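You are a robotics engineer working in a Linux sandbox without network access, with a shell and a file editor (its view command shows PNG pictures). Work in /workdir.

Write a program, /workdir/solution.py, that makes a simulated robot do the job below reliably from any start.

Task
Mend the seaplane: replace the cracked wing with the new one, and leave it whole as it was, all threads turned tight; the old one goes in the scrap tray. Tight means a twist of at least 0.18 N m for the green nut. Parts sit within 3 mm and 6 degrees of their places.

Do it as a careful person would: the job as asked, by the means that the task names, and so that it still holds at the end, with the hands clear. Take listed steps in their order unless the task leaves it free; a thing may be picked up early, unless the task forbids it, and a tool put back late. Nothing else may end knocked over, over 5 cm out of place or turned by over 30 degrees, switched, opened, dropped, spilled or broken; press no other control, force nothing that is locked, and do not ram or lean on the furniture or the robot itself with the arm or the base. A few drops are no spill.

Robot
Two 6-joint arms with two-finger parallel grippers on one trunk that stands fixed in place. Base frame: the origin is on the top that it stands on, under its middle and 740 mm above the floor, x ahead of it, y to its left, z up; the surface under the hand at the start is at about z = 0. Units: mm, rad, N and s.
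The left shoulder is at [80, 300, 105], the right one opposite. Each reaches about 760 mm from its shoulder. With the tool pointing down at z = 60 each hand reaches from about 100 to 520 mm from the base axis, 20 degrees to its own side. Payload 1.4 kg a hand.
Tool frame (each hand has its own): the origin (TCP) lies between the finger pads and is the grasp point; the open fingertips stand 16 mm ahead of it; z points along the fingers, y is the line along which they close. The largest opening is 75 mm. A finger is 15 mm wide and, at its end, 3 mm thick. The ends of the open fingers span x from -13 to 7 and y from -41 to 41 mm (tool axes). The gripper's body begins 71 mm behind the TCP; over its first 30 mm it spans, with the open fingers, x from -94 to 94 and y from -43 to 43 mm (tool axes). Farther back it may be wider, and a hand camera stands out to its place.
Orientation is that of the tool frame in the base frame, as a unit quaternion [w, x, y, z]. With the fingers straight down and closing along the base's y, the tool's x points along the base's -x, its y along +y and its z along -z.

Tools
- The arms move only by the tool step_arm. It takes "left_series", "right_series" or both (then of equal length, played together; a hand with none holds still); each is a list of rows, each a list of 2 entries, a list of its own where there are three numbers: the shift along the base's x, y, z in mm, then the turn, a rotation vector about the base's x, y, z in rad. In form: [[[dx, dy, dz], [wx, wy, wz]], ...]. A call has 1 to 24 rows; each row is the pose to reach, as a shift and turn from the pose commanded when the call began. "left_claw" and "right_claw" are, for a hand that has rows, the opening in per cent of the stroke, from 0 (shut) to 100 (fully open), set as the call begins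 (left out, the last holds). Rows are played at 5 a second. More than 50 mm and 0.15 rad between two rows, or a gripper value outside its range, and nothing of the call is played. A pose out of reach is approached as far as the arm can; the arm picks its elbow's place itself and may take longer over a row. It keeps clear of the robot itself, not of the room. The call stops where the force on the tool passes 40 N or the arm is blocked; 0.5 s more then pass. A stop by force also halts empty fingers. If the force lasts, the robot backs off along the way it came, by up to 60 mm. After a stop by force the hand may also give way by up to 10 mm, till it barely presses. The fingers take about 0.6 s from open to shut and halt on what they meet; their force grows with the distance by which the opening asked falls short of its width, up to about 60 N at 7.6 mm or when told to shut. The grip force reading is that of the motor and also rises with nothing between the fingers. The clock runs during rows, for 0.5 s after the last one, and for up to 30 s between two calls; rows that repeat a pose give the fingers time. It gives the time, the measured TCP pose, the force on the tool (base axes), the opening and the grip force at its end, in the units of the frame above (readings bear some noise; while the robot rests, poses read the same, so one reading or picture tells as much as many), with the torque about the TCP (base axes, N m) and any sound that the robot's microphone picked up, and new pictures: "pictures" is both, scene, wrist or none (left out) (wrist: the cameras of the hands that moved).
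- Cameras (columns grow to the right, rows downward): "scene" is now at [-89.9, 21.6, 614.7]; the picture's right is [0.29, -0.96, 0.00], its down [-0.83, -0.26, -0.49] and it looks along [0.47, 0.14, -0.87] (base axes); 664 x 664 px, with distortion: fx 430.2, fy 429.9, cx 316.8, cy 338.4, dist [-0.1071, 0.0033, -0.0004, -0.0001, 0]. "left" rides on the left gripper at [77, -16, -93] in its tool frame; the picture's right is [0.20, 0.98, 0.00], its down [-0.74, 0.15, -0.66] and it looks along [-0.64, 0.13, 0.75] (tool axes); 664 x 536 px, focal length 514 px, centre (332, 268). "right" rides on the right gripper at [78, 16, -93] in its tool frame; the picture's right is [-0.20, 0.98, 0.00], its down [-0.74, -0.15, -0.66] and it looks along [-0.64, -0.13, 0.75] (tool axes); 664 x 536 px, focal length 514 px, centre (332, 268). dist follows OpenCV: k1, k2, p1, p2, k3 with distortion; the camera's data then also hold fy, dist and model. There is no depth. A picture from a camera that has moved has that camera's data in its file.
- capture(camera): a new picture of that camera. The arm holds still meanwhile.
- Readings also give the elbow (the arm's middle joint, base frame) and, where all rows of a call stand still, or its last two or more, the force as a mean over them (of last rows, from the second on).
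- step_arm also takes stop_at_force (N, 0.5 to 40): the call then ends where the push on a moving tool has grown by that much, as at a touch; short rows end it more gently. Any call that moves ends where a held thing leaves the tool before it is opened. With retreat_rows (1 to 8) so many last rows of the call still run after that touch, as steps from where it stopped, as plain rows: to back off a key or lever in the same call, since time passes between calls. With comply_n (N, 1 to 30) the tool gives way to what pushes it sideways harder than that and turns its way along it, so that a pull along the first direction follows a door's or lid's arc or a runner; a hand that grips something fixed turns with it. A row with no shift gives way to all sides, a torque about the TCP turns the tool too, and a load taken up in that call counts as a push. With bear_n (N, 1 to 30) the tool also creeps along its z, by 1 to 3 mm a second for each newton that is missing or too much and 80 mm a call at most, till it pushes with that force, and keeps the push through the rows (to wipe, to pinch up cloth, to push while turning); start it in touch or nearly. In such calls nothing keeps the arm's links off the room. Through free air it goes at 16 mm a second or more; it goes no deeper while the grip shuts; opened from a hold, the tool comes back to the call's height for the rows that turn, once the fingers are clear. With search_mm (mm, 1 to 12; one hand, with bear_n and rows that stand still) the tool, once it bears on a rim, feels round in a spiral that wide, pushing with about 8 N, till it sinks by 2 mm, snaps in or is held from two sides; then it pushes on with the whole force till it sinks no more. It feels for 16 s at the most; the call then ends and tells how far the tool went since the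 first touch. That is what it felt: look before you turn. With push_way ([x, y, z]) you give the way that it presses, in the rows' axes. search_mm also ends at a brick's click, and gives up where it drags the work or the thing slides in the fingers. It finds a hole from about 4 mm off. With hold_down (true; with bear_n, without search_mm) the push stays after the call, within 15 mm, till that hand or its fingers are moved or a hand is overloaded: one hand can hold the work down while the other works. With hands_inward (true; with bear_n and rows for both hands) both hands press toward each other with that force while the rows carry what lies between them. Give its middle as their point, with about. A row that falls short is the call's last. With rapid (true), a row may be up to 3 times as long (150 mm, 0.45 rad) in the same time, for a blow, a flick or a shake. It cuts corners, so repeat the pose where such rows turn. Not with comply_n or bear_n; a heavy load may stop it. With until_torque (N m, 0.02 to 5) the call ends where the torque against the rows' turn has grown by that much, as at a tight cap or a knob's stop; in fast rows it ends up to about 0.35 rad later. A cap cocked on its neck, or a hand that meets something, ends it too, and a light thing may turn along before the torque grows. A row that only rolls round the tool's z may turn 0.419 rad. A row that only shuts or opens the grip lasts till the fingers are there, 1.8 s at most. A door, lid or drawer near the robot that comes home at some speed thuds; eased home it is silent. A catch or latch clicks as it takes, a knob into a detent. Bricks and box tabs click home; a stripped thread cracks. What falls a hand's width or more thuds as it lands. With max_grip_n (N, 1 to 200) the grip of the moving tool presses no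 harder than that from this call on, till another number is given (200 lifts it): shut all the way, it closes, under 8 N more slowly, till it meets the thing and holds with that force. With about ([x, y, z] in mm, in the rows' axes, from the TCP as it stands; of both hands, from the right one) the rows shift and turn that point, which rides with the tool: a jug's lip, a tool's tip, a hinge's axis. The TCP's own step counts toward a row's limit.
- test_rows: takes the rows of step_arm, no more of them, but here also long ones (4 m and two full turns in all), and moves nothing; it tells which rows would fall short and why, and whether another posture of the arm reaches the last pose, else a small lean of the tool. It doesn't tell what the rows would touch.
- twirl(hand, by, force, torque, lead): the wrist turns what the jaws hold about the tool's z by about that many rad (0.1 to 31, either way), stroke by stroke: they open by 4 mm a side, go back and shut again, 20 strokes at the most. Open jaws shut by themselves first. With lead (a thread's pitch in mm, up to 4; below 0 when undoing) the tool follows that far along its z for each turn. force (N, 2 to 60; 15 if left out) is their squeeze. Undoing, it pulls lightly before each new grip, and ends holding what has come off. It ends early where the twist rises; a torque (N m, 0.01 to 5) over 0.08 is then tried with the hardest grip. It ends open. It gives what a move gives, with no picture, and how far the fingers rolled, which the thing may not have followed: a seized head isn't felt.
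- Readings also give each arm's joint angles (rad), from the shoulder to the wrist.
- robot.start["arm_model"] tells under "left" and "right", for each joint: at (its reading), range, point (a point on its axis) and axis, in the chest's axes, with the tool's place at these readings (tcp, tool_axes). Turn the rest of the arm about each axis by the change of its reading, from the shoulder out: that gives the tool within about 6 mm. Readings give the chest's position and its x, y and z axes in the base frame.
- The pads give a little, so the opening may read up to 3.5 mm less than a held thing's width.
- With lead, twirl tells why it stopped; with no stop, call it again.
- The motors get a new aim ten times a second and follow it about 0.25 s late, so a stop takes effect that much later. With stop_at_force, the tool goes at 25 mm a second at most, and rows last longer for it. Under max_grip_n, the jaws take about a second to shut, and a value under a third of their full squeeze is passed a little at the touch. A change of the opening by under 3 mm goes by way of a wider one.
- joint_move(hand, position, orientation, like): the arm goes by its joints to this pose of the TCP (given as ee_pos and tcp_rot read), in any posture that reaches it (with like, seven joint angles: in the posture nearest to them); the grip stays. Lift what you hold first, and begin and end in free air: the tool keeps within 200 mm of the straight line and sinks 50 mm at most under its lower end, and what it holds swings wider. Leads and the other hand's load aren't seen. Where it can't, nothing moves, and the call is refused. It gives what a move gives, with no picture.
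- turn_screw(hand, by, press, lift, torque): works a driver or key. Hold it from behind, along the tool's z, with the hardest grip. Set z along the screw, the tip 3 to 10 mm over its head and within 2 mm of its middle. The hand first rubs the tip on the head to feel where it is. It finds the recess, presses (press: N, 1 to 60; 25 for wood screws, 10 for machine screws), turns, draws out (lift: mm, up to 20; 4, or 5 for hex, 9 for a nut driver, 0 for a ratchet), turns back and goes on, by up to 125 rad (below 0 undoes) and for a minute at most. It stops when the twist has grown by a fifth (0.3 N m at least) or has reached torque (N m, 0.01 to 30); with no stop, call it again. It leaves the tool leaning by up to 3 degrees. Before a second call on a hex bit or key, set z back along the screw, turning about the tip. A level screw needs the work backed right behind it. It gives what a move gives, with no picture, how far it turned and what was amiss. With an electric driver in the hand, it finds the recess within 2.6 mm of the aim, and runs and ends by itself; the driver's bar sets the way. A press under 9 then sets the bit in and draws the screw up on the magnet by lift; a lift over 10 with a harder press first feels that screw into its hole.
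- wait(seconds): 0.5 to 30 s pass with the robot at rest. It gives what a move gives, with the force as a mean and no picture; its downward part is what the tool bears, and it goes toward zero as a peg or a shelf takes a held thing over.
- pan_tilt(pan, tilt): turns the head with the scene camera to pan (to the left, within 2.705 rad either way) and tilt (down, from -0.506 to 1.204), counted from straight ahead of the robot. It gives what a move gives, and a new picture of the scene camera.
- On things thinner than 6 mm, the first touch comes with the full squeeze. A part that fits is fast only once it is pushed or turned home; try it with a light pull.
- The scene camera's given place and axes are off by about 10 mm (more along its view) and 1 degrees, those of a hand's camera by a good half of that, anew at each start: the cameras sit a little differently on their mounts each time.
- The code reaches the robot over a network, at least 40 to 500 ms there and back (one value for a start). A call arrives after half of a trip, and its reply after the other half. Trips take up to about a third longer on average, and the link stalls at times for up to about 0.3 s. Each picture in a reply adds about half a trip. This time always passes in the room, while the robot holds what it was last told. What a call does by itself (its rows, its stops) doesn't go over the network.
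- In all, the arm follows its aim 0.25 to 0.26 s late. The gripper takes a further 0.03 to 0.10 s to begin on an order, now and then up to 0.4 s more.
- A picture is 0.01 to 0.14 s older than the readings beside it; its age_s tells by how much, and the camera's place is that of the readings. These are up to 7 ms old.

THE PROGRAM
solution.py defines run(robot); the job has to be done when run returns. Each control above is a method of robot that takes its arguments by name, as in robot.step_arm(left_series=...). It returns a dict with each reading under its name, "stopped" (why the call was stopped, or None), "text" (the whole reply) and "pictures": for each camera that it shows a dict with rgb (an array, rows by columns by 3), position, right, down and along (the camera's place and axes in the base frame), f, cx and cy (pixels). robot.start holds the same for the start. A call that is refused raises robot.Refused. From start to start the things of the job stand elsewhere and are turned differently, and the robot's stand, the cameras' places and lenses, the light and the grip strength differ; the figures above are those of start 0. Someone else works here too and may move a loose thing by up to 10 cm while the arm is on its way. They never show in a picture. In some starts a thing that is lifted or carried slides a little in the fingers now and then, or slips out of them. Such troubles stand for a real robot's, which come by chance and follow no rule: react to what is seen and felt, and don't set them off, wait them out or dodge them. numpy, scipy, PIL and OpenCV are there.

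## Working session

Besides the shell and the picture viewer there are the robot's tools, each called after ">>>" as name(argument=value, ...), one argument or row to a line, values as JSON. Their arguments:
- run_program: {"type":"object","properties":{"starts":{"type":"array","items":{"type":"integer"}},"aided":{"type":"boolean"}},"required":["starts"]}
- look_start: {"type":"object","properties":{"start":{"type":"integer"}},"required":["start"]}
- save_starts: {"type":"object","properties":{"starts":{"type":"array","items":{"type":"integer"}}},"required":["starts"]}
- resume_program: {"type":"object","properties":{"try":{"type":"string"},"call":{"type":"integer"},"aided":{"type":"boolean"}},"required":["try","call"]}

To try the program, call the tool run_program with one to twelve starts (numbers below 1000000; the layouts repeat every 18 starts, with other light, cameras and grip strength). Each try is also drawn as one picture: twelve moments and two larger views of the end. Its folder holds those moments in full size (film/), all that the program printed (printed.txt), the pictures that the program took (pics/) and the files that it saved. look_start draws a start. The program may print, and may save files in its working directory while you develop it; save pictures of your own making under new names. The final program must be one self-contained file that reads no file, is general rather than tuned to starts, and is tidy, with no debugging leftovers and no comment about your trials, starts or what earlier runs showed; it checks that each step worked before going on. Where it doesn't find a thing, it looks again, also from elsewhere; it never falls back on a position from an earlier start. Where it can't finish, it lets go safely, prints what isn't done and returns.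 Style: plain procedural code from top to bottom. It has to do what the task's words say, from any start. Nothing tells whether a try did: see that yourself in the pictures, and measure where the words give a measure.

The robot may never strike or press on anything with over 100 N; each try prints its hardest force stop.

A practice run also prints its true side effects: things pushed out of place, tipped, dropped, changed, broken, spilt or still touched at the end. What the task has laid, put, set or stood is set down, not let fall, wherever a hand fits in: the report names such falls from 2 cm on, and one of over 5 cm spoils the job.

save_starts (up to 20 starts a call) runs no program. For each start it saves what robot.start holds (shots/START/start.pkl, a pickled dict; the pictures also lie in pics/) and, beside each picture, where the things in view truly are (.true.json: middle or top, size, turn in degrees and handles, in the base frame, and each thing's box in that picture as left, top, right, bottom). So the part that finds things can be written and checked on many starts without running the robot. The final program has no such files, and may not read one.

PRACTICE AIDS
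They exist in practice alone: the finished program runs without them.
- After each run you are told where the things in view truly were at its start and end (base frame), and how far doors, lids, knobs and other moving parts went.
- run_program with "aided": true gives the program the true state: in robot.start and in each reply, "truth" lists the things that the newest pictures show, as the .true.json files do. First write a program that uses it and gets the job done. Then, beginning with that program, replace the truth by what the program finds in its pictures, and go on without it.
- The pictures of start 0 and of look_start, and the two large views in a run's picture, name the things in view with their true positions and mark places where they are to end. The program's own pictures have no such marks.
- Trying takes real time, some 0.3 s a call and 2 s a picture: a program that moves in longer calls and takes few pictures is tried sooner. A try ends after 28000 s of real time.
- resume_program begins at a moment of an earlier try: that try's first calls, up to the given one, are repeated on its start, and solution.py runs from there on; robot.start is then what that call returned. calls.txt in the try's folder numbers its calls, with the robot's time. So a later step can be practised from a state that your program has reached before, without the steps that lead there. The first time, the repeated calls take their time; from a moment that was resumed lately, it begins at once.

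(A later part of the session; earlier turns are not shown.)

View /tmp/m0.png

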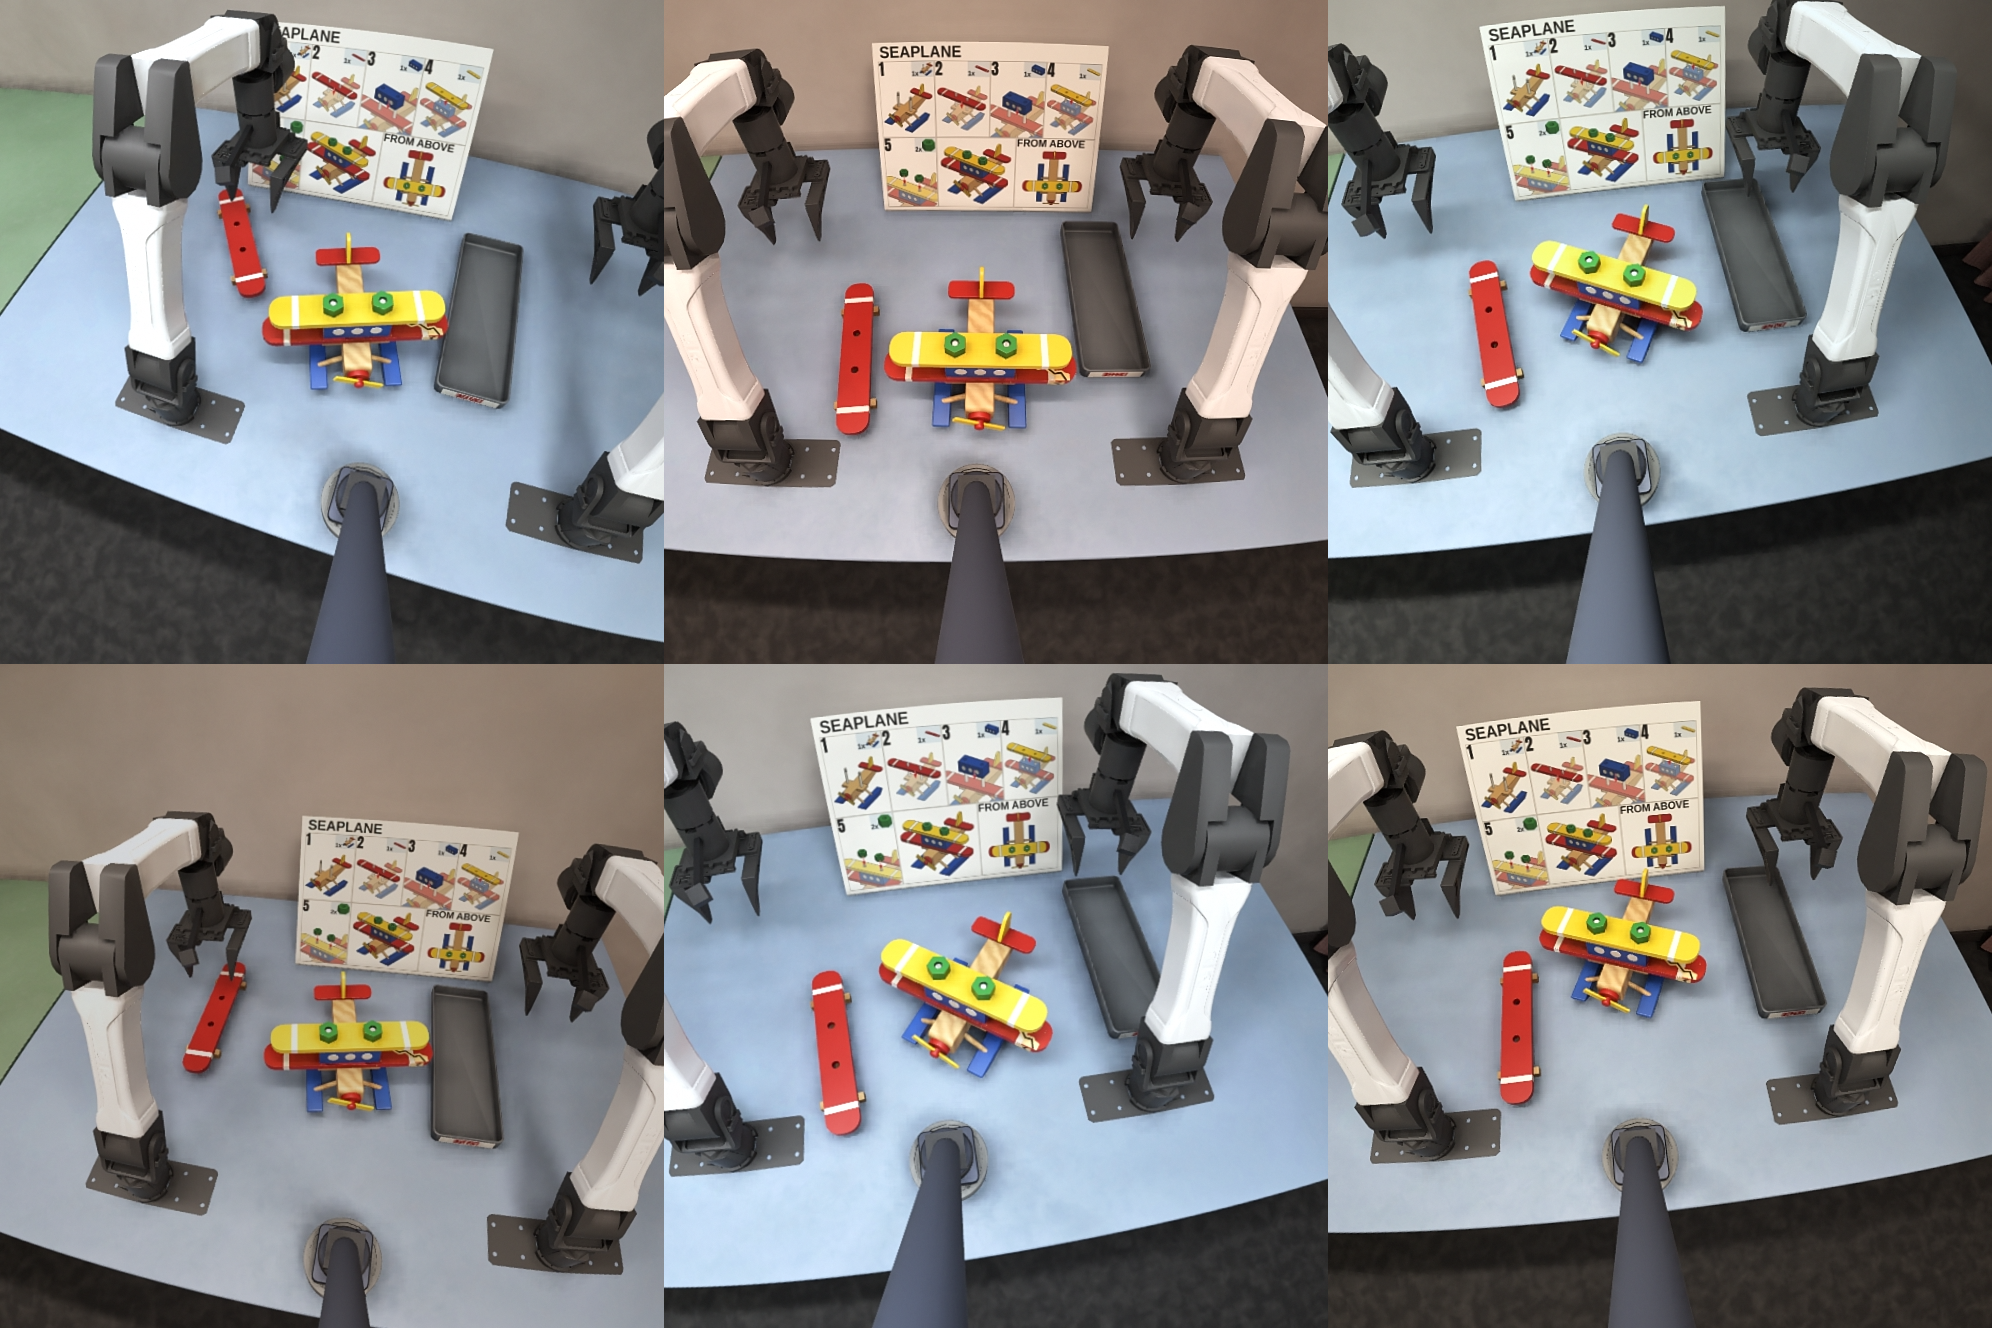

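View /tmp/m1.png

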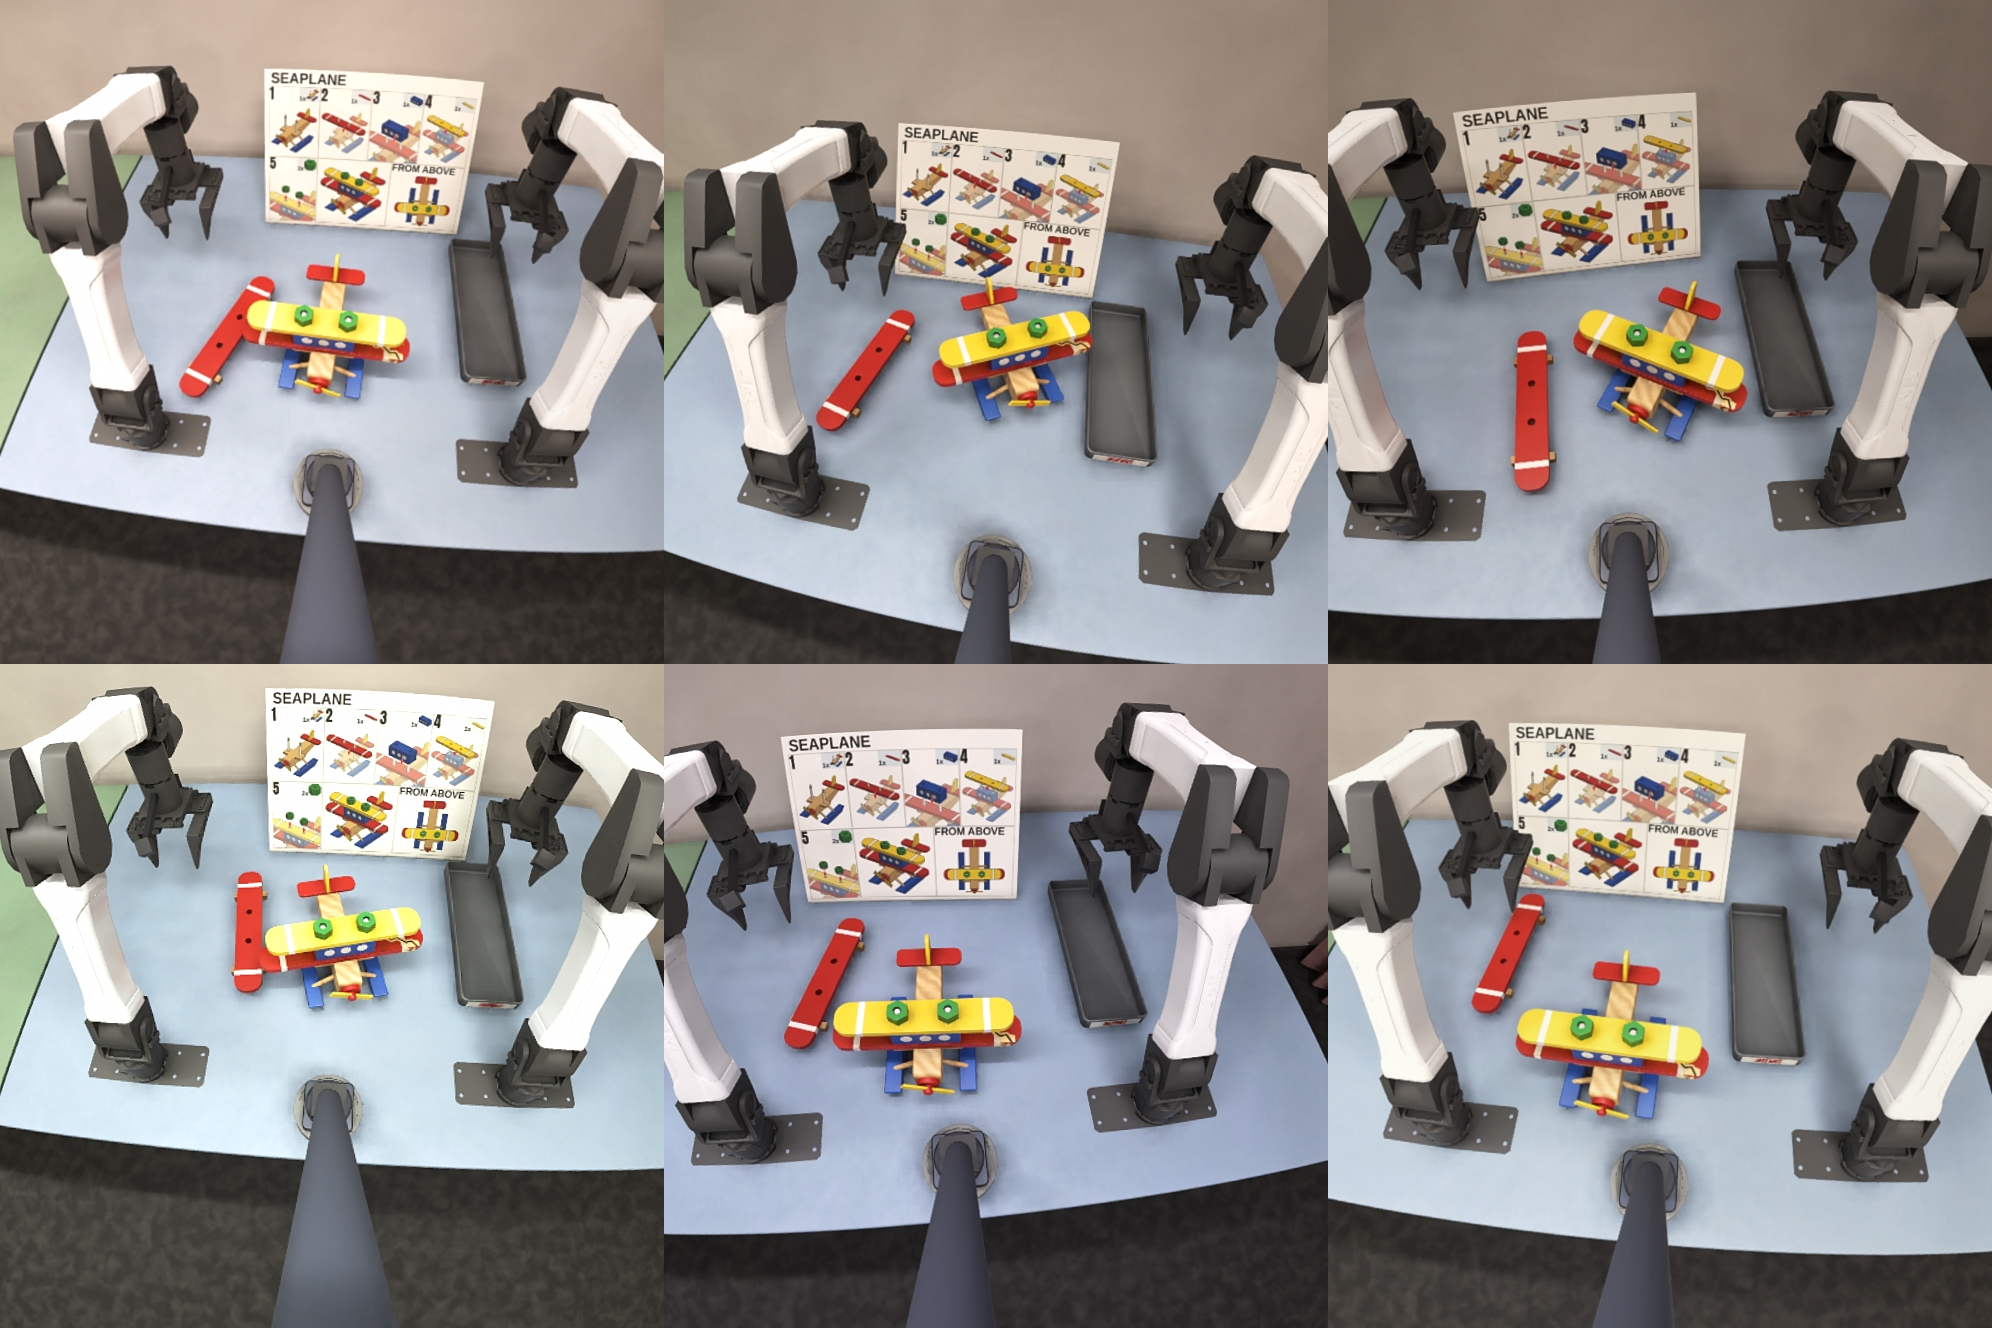

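View /tmp/m2.png

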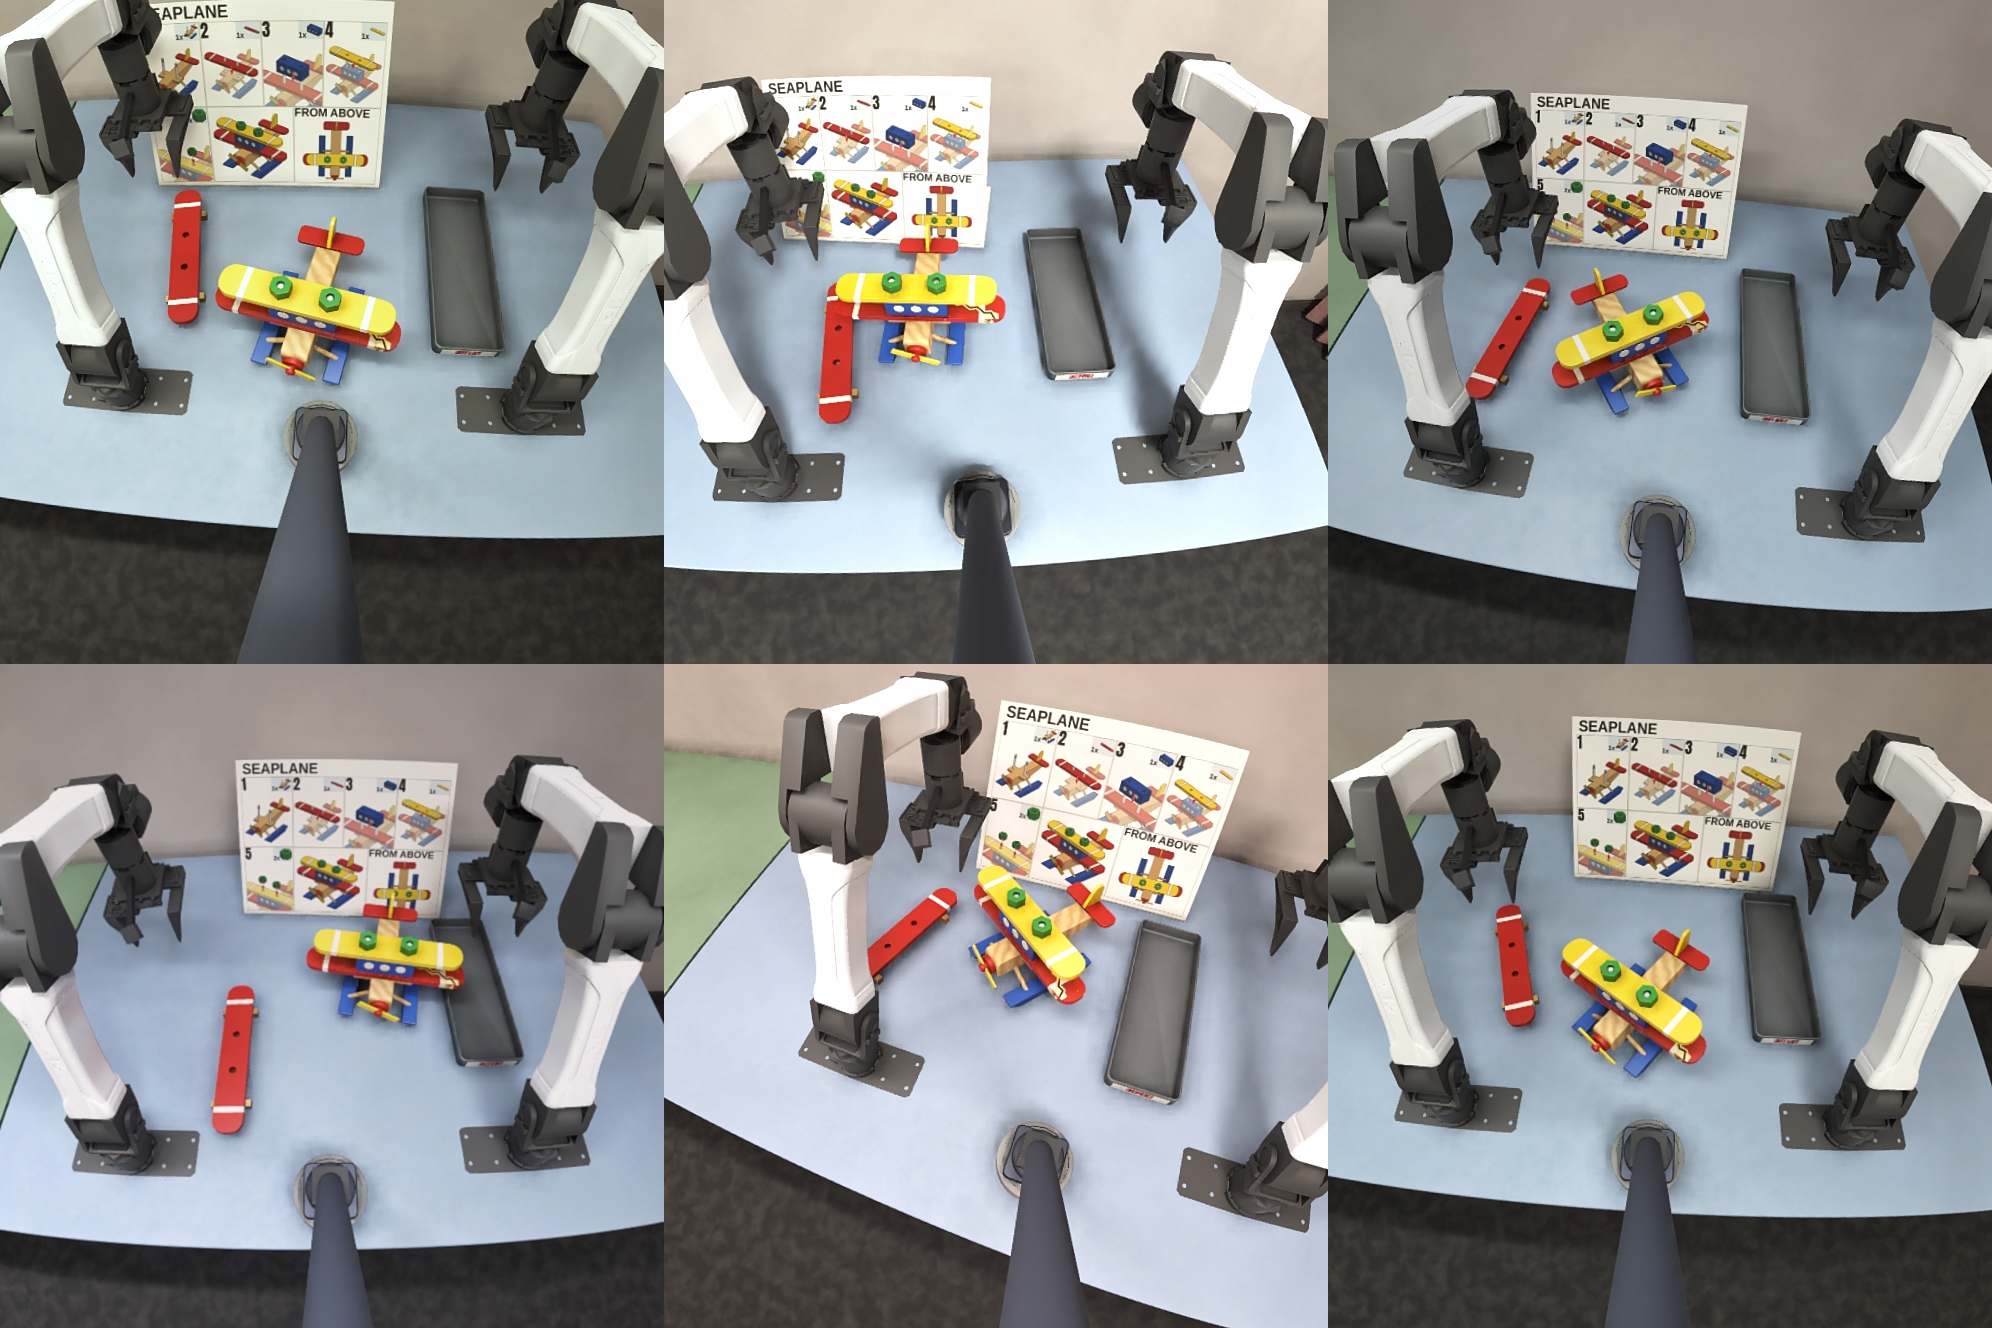

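```bash
cd /workdir; python3 -c "
import cv2,numpy as np
a=cv2.imread('shots/9/pics/000_scene.png')[15:205,255:500]
b=cv2.imread('shots/12/pics/000_scene.png')[205:395,165:410]
cv2.imwrite('/tmp/z.png',np.hstack([cv2.resize(a,None,fx=4,fy=4,interpolation=cv2.INTER_CUBIC),cv2.resize(b,None,fx=4,fy=4,interpolation=cv2.INTER_CUBIC)]))
"
```

```text
(no output)
```

View /tmp/z.png

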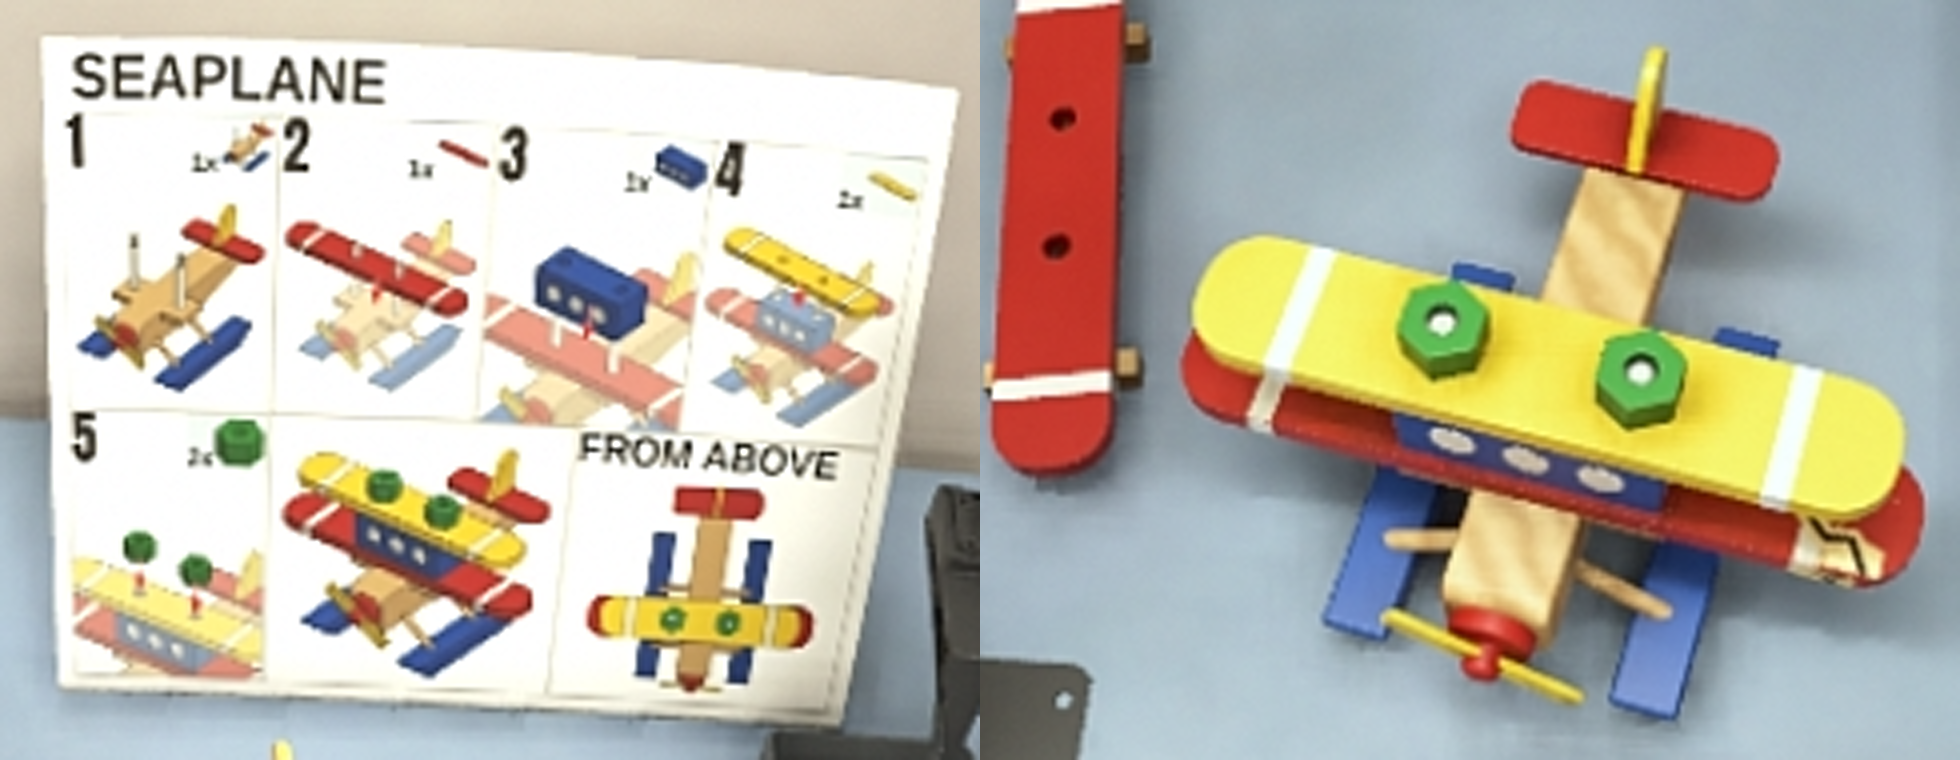

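```bash
mkdir -p /workdir/dev; cd /workdir/dev; cat > kin0.py <<'E'
import pickle,numpy as np,json
from scipy.spatial.transform import Rotation as Rot
from scipy.optimize import least_squares
np.set_printoptions(precision=3,suppress=True,linewidth=160)
st=pickle.load(open('../shots/0/start.pkl','rb'))
def fk(hand,q,st=st):
    m=st['arm_model'][hand]
    R=np.eye(3);t=np.zeros(3)
    for i in range(7):
        a=np.array(m['axis'][i]);
        if not a.any(): continue
        a=a/np.linalg.norm(a);p=np.array(m['point'][i])
        Ri=Rot.from_rotvec(a*(q[i]-m['at'][i])).as_matrix()
        t=t+R@(p-Ri@p);R=R@Ri
    return R@np.array(m['tcp'])+t+[0,0,105], R@np.array(m['tool_axes']).T
def down(yaw):
    return Rot.from_euler('z',yaw).as_matrix()@np.diag([-1.,1,-1])
def ik(hand,p,R):
    m=st['arm_model'][hand];idx=[0,1,3,4,5,6]
    rg=np.array(m['range'])[idx]
    q0=np.array(m['at'])[idx]
    az=np.arctan2(p[1]-m['point'][0][1],p[0]-60)
    q0[0]=az*m['axis'][0][2]
    def f(x):
        q=np.zeros(7);q[idx]=x
        pp,RR=fk(hand,q)
        return np.r_[pp-p,200*Rot.from_matrix(RR@R.T).as_rotvec()]
    r=least_squares(f,q0,bounds=(rg[:,0],rg[:,1]))
    return r.x,np.linalg.norm(r.fun)
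if __name__=='__main__':
    for h in ('left','right'):
        q=np.array([0,0,0,np.pi/2,np.pi/2,np.pi/2,0])
        print(fk(h,q))
    for z in (10,60,100,140,180,220,260,300):
        print('z',z,end=': ')
        for r in range(100,620,40):
            x,e=ik('left',np.array([60+r,300,z]),down(0))
            print(f'{r}:{x[3]:.2f}' if e<0.5 else f'{r}:--{e:.0f}',end=' ')
        print()
    for s in range(18):
        t=json.load(open(f'../shots/{s}/pics/000_scene.true.json'))['things']
        n=[np.array(a['centre']) for a in t if a['name']=='green nut']
        print(s,[ (round(np.hypot(c[0]-60,c[1]-300)),round(np.hypot(c[0]-60,c[1]+300))) for c in n])
E
python3 kin0.py; python3 -c "
import pickle
for s in (0,5):
    st=pickle.load(open(f'/workdir/shots/{s}/start.pkl','rb'));print(st['arm_model']['left'])"
```

```text
(array([280.955, 299.981, 188.761]), array([[-1., -0.,  0.],
       [-0.,  1.,  0.],
       [-0.,  0., -1.]]))
(array([ 280.976, -299.996,  188.743]), array([[-1., -0., -0.],
       [-0.,  1., -0.],
       [ 0.,  0., -1.]]))
z 10: 100:0.94 140:0.87 180:0.84 220:0.84 260:0.87 300:0.92 340:0.98 380:1.07 420:1.20 460:1.41 500:--18 540:--44 580:--68 
z 60: 100:1.18 140:1.11 180:1.07 220:1.05 260:1.07 300:1.10 340:1.16 380:1.25 420:1.39 460:--8 500:--30 540:--54 580:--78 
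z 100: 100:1.35 140:1.28 180:1.23 220:1.22 260:1.22 300:1.26 340:1.32 380:1.41 420:--3 460:--21 500:--42 540:--64 580:--88 
z 140: 100:1.50 140:1.43 180:1.39 220:1.38 260:1.38 300:1.42 340:1.48 380:--6 420:--20 460:--37 500:--55 540:--77 580:--100 
z 180: 100:--24 140:--10 180:--3 220:1.54 260:--2 300:--7 340:--15 380:--25 420:--38 460:--53 500:--71 540:--91 580:--113 
z 220: 100:--55 140:--41 180:--32 220:--28 260:--28 300:--31 340:--37 380:--46 420:--58 460:--71 500:--87 540:--106 580:--127 
z 260: 100:--83 140:--70 180:--60 220:--55 260:--54 300:--56 340:--60 380:--68 420:--78 460:--90 500:--105 540:--123 580:--143 
z 300: 100:--111 140:--97 180:--88 220:--82 260:--79 300:--80 340:--83 380:--90 420:--99 460:--110 500:--124 540:--141 580:--160 
0 [(253, 432), (316, 384)]
1 [(299, 349), (359, 287)]
2 [(357, 373), (392, 308)]
3 [(324, 426), (382, 380)]
4 [(359, 327), (392, 262)]
5 [(372, 416), (404, 353)]
6 [(290, 391), (346, 330)]
7 [(352, 423), (416, 397)]
8 [(378, 348), (415, 283)]
9 [(332, 373), (395, 329)]
10 [(263, 384), (322, 320)]
11 [(227, 413), (286, 348)]
12 [(263, 379), (318, 312)]
13 [(306, 481), (345, 423)]
14 [(277, 438), (343, 410)]
15 [(473, 378), (518, 332)]
16 [(316, 518), (314, 452)]
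17 [(292, 406), (318, 341)]
{'at': [0.00593, 0.44593, 0.0, 1.33361, 1.37392, 1.56765, 0.00768], 'range': [[-2.58309, 3.01942], [-1.53589, 2.05949], [0.0, 0.0], [0.03491, 3.05433], [-1.53589, 1.53589], [0.03491, 3.10669], [-2.05949, 2.05949]], 'point': [[60.0, 300.0, -40.9], [80.0, 299.9, 0.0], [80.0, 299.9, 0.0], [193.9, 299.2, 238.2], [446.0, 297.7, 246.2], [484.6, 297.5, 171.7], [444.7, 297.6, 136.9]], 'axis': [[0.0, 0.0, -1.0], [0.006, 1.0, 0.0], [0.0, 0.0, 0.0], [0.006, 1.0, 0.0], [0.006, 1.0, 0.0], [0.9999, -0.006, -0.0118], [0.0118, 0.003, 0.9999]], 'slides': [False, False, False, False, False, False, False], 'tcp': [399.1, 297.1, 6.4], 'tool_axes': [[-0.9999, -0.0018, 0.0118], [-0.0018, 1.0, -0.003], [-0.0118, -0.003, -0.9999]]}
{'at': [0.00593, 0.44715, 0.0, 1.33169, 1.38527, 1.56888, 0.00925], 'range': [[-2.58309, 3.01942], [-1.53589, 2.05949], [0.0, 0.0], [0.03491, 3.05433], [-1.53589, 1.53589], [0.03491, 3.10669], [-2.05949, 2.05949]], 'point': [[60.0, 300.0, -40.9], [80.0, 299.9, 0.0], [80.0, 299.9, 0.0], [194.2, 299.2, 238.1], [446.3, 297.7, 246.2], [484.1, 297.5, 171.3], [443.8, 297.6, 136.9]], 'axis': [[0.0, 0.0, -1.0], [0.006, 1.0, 0.0], [0.0, 0.0, 0.0], [0.006, 1.0, 0.0], [0.006, 1.0, 0.0], [0.9997, -0.006, -0.0226], [0.0226, 0.0019, 0.9997]], 'slides': [False, False, False, False, False, False, False], 'tcp': [396.9, 297.3, 6.9], 'tool_axes': [[-0.9997, -0.0032, 0.0226], [-0.0033, 1.0, -0.0018], [-0.0226, -0.0019, -0.9997]]}
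```

```bash
cd /workdir/dev; cat > kin1.py <<'E'
from kin0 import *
for z in (140,145,150,155,160,165,170,180,200,220,250,300):
    print('z',z,end=': ')
    for r in range(220,540,20):
        for lean in np.arange(0,60,1):
            R=Rot.from_euler('y',-np.radians(lean)).as_matrix()@down(0)
            x,e=ik('left',np.array([60+r,300,z]),R)
            if e<0.3: break
        print(f'{r}:{lean}',end=' ')
    print()
E
time python3 kin1.py
```

```text
z 140: 220:0 240:0 260:0 280:0 300:0 320:0 340:0 360:0 380:2 400:5 420:7 440:10 460:14 480:17 500:21 520:25 
z 145: 220:0 240:0 260:0 280:0 300:0 320:0 340:0 360:1 380:3 400:6 420:8 440:11 460:14 480:18 500:22 520:26 
z 150: 220:0 240:0 260:0 280:0 300:0 320:0 340:0 360:2 380:4 400:6 420:9 440:12 460:15 480:18 500:22 520:27 
z 155: 220:0 240:0 260:0 280:0 300:0 320:0 340:1 360:3 380:5 400:7 420:10 440:13 460:16 480:19 500:23 520:27 
z 160: 220:0 240:0 260:0 280:0 300:0 320:0 340:2 360:4 380:6 400:8 420:11 440:13 460:16 480:20 500:24 520:28 
z 165: 220:0 240:0 260:0 280:0 300:0 320:1 340:3 360:5 380:7 400:9 420:11 440:14 460:17 480:21 500:25 520:29 
z 170: 220:0 240:0 260:0 280:0 300:1 320:2 340:4 360:6 380:8 400:10 420:12 440:15 460:18 480:21 500:25 520:29 
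z 180: 220:0 240:0 260:1 280:2 300:3 320:4 340:6 360:7 380:9 400:12 420:14 440:17 460:20 480:23 500:27 520:31 
z 200: 220:6 240:6 260:6 280:6 300:7 320:8 340:10 360:11 380:13 400:15 420:17 440:20 460:23 480:26 500:30 520:34 
z 220: 220:11 240:11 260:11 280:11 300:12 320:13 340:14 360:15 380:17 400:19 420:21 440:23 460:26 480:29 500:33 520:37 
z 250: 220:19 240:18 260:18 280:18 300:18 320:19 340:20 360:21 380:22 400:24 420:26 440:29 460:31 480:35 500:38 520:42 
z 300: 220:31 240:30 260:29 280:29 300:29 320:29 340:30 360:31 380:32 400:34 420:36 440:38 460:41 480:44 500:47 520:50 
real	0m36.571s
user	0m36.715s
sys	0m0.040s
```

```bash
cd /workdir; cat > dev/base0.py <<'E'
import numpy as np, pickle, cv2, time, os
from scipy.spatial.transform import Rotation as Rot
np.set_printoptions(precision=2,suppress=True,linewidth=160)
LOG=[]
S={}
def call(robot,name,show=False,**kw):
    r=getattr(robot,name)(**kw)
    LOG.append((name,kw,{k:v for k,v in r.items() if k!='pictures'},{c:{a:b for a,b in p.items() if a!='rgb'} for c,p in r.get('pictures',{}).items()}))
    for c,p in r.get('pictures',{}).items():
        cv2.imwrite(f'im{len(LOG)-1:03d}_{c}.png',p['rgb'][:,:,::-1])
    S.update({k:v for k,v in r.items()})
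    if show: print(len(LOG)-1,name,'->',r['text'])
    pickle.dump(LOG,open('log.pkl','wb'))
    return r
def pose(h):
    q=S[h+'_tcp_rot']
    return np.array(S[h+'_ee_pos'],float),Rot.from_quat([q[1],q[2],q[3],q[0]]).as_matrix()
def down(yaw,lean=0,az=None):
    az=yaw if az is None else az
    ax=np.array([np.sin(np.radians(az)),-np.cos(np.radians(az)),0])
    return Rot.from_rotvec(ax*np.radians(lean)).as_matrix()@Rot.from_euler('z',np.radians(yaw)).as_matrix()@np.diag([-1.,1,-1])
def shift(robot,h,d,w=(0,0,0),step=30,hold=0,show=False,**kw):
    d=np.array(d,float);w=np.array(w,float)
    n=int(max(1,np.ceil(np.linalg.norm(d)/step),np.ceil(np.linalg.norm(w)/0.13)))
    rows=[[list(map(float,d*(i+1)/n)),list(map(float,w*(i+1)/n))] for i in range(n)]
    rows+=[rows[-1]]*hold
    return call(robot,'step_arm',show=show,**{h+'_series':rows},**kw)
def goto(robot,h,p,R,**kw):
    p0,R0=pose(h)
    r=shift(robot,h,np.array(p)-p0,Rot.from_matrix(R@R0.T).as_rotvec(),**kw)
    p1,R1=pose(h)
    print(len(LOG)-1,h,'err',p1-p,np.degrees(Rot.from_matrix(R1@R.T).as_rotvec()),'F',S[h+'_force'],r['stopped'])
    return r
def thing(robot,name):
    return [t for t in robot.start['truth'] if t['name']==name]
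E
cat dev/base0.py > solution.py; cat >> solution.py <<'E'
def run(robot):
    S.update(robot.start)
    print(os.getcwd(), os.listdir('.'), dir(robot))
    print(robot.start['truth'])
    for c in (70,40,0,100):
        shift(robot,'right',[0,0,0],hold=4,right_claw=c,pictures='wrist',show=c==70)
    goto(robot,'left',[330,260,220],down(0,20))
    goto(robot,'left',[200,110,250],down(-54,25),pictures='both',show=True)
    goto(robot,'left',[228,71,200],down(-70,10,-54),pictures='both')
    goto(robot,'left',[217,102,185],down(-70,3,-54),pictures='both')
    goto(robot,'left',[217,102,175],down(-10,0,-54),pictures='both')
    for i in range(6):
        shift(robot,'left',[1,0,0]);print(pose('left')[0],S['left_joint angles'])
    for i in range(8):
        shift(robot,'left',[-1,0,0]);print(pose('left')[0],S['left_joint angles'])
    for i in range(8):
        shift(robot,'left',[0,0,-1]);print(pose('left')[0],S['left_joint angles'])
    for i in range(8):
        shift(robot,'left',[0,0,1]);print(pose('left')[0],S['left_joint angles'])
    goto(robot,'left',[200,250,230],down(-40,25))
    goto(robot,'right',[200,-90,230],down(60,35),pictures='both')
    goto(robot,'right',[180,-90,150],down(75,45),pictures='both')
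    print(robot.test_rows(right_series=[[[0,0,200],[0,0,0]],[[0,0,400],[0,0,0]]])['text'])
E
```

```text
(no output)
```

>>> run_program(
  starts=[0],
  aided=true,
)

```text
start 0: the program ran to its end; ended at 64 s after 43 calls; force stops 0; side effects: none; picture: runs/002_start0/film.png
truly, at the start (base frame, mm): seaplane body middle [259.0, 82.0, 70.0], turned -70.0 degrees; new wing middle [385.0, 329.0, 19.0], turned 33.0 degrees; cabin block middle [228.0, 71.0, 100.0], turned -70.0 degrees; yellow wing middle [228.0, 71.0, 123.0], turned -70.0 degrees; green nut middle [217.0, 102.0, 136.0], turned -70.0 degrees; green nut middle [239.0, 40.0, 136.0], turned -70.0 degrees; cracked wing middle [228.0, 71.0, 77.0], turned -70.0 degrees; scrap top [355.0, -120.0, 4.0], turned -90.0 degrees; wing rest middle [385.0, 329.0, 7.0], turned -57.0 degrees; scrap tray middle [355.0, -120.0, 14.0], turned -90.0 degrees; seaplane leaflet middle [645.0, 175.0, 133.0], turned -87.0 degrees
truly, at the end (base frame, mm): seaplane body middle [259.0, 82.0, 70.0], turned -70.0 degrees; new wing middle [385.0, 329.0, 19.0], turned 33.0 degrees; cabin block middle [228.0, 71.0, 100.0], turned -70.0 degrees; yellow wing middle [228.0, 71.0, 123.0], turned -70.0 degrees; green nut middle [217.0, 102.0, 136.0], turned -70.0 degrees; green nut middle [239.0, 40.0, 136.0], turned -70.0 degrees; cracked wing middle [228.0, 71.0, 77.0], turned -70.0 degrees; scrap tray middle [355.0, -120.0, 14.0], turned -90.0 degrees; wing rest middle [385.0, 329.0, 7.0], turned -57.0 degrees
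 [0.2, -0.5, 0.6] None
8 left err [-1.8  3.5  0. ] [ 0.26  0.32 -0.67] F [-1.4, 1.6, -2.3] None
[215.9 105.5 175.1] [0.792, 0.066, 0.0, 1.559, 1.522, 1.569, 0.611]
[217.  105.9 174.8] [0.789, 0.066, 0.0, 1.559, 1.52, 1.569, 0.609]
[217.5 106.1 174.7] [0.785, 0.068, 0.0, 1.559, 1.52, 1.569, 0.609]
[218.1 106.5 174.8] [0.784, 0.068, 0.0, 1.559, 1.52, 1.569, 0.607]
[219.2 105.9 174.8] [0.782, 0.072, 0.0, 1.553, 1.52, 1.569, 0.607]
[220.7 106.4 174.6] [0.777, 0.075, 0.0, 1.552, 1.52, 1.569, 0.602]
[221.  105.4 175.4] [0.78, 0.075, 0.0, 1.546, 1.52, 1.569, 0.604]
[220.9 105.6 175.5] [0.78, 0.075, 0.0, 1.546, 1.52, 1.569, 0.602]
[220.6 105.3 175.6] [0.78, 0.073, 0.0, 1.546, 1.52, 1.569, 0.604]
[219.8 104.8 175.6] [0.784, 0.073, 0.0, 1.546, 1.52, 1.569, 0.607]
[219.4 104.7 175.5] [0.785, 0.073, 0.0, 1.548, 1.52, 1.569, 0.607]
[217.8 105.3 175.2] [0.787, 0.07, 0.0, 1.555, 1.52, 1.569, 0.611]
[216.8 105.6 174.8] [0.789, 0.068, 0.0, 1.559, 1.52, 1.569, 0.611]
[215.8 105.  174.6] [0.792, 0.068, 0.0, 1.559, 1.522, 1.569, 0.614]
[215.6 105.5 174.1] [0.792, 0.065, 0.0, 1.564, 1.518, 1.569, 0.614]
[214.3 105.4 173.5] [0.796, 0.061, 0.0, 1.571, 1.515, 1.569, 0.618]
[215.1 105.  172.8] [0.796, 0.061, 0.0, 1.573, 1.511, 1.569, 0.618]
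[215.1 104.9 170.9] [0.796, 0.061, 0.0, 1.581, 1.504, 1.569, 0.618]
[215.2 105.  170. ] [0.794, 0.061, 0.0, 1.585, 1.501, 1.569, 0.618]
[214.9 104.9 168.9] [0.796, 0.061, 0.0, 1.588, 1.497, 1.569, 0.618]
[215.1 105.  167.9] [0.796, 0.061, 0.0, 1.593, 1.494, 1.569, 0.618]
[214.6 105.1 167.6] [0.796, 0.061, 0.0, 1.595, 1.494, 1.569, 0.618]
[213.8 105.3 168. ] [0.798, 0.059, 0.0, 1.595, 1.496, 1.569, 0.62]
[214.4 105.5 167.5] [0.796, 0.061, 0.0, 1.595, 1.494, 1.569, 0.618]
[214.3 105.1 168.8] [0.798, 0.061, 0.0, 1.592, 1.497, 1.569, 0.62]
[215.5 104.6 169.9] [0.796, 0.061, 0.0, 1.585, 1.497, 1.569, 0.618]
[214.8 104.3 170.2] [0.798, 0.059, 0.0, 1.585, 1.499, 1.569, 0.62]
[215.5 104.1 171.3] [0.796, 0.061, 0.0, 1.58, 1.501, 1.569, 0.618]
[215.4 104.1 173.1] [0.796, 0.061, 0.0, 1.573, 1.506, 1.569, 0.618]
[215.2 104.6 173.1] [0.794, 0.059, 0.0, 1.573, 1.51, 1.569, 0.618]
39 left err [-1.7 -0.8  2.7] [ 0.04 -0.36 -0.23] F [0.3, -0.2, 1.8] None
40 right err [-1.7 -2.2 -3.1] [-0.42  0.65  0.  ] F [0.5, -2.4, -2.1] None
41 right err [1.  3.3 4.9] [ 0.51 -0.65 -0.37] F [0.7, 2.0, 2.2] None
right hand would fall short: row 2 (row 2: joint 4 at its end (1 is at the shoulder); short by 181.0 mm and 0.0 rad; no clear posture reaches the last pose from here)
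```

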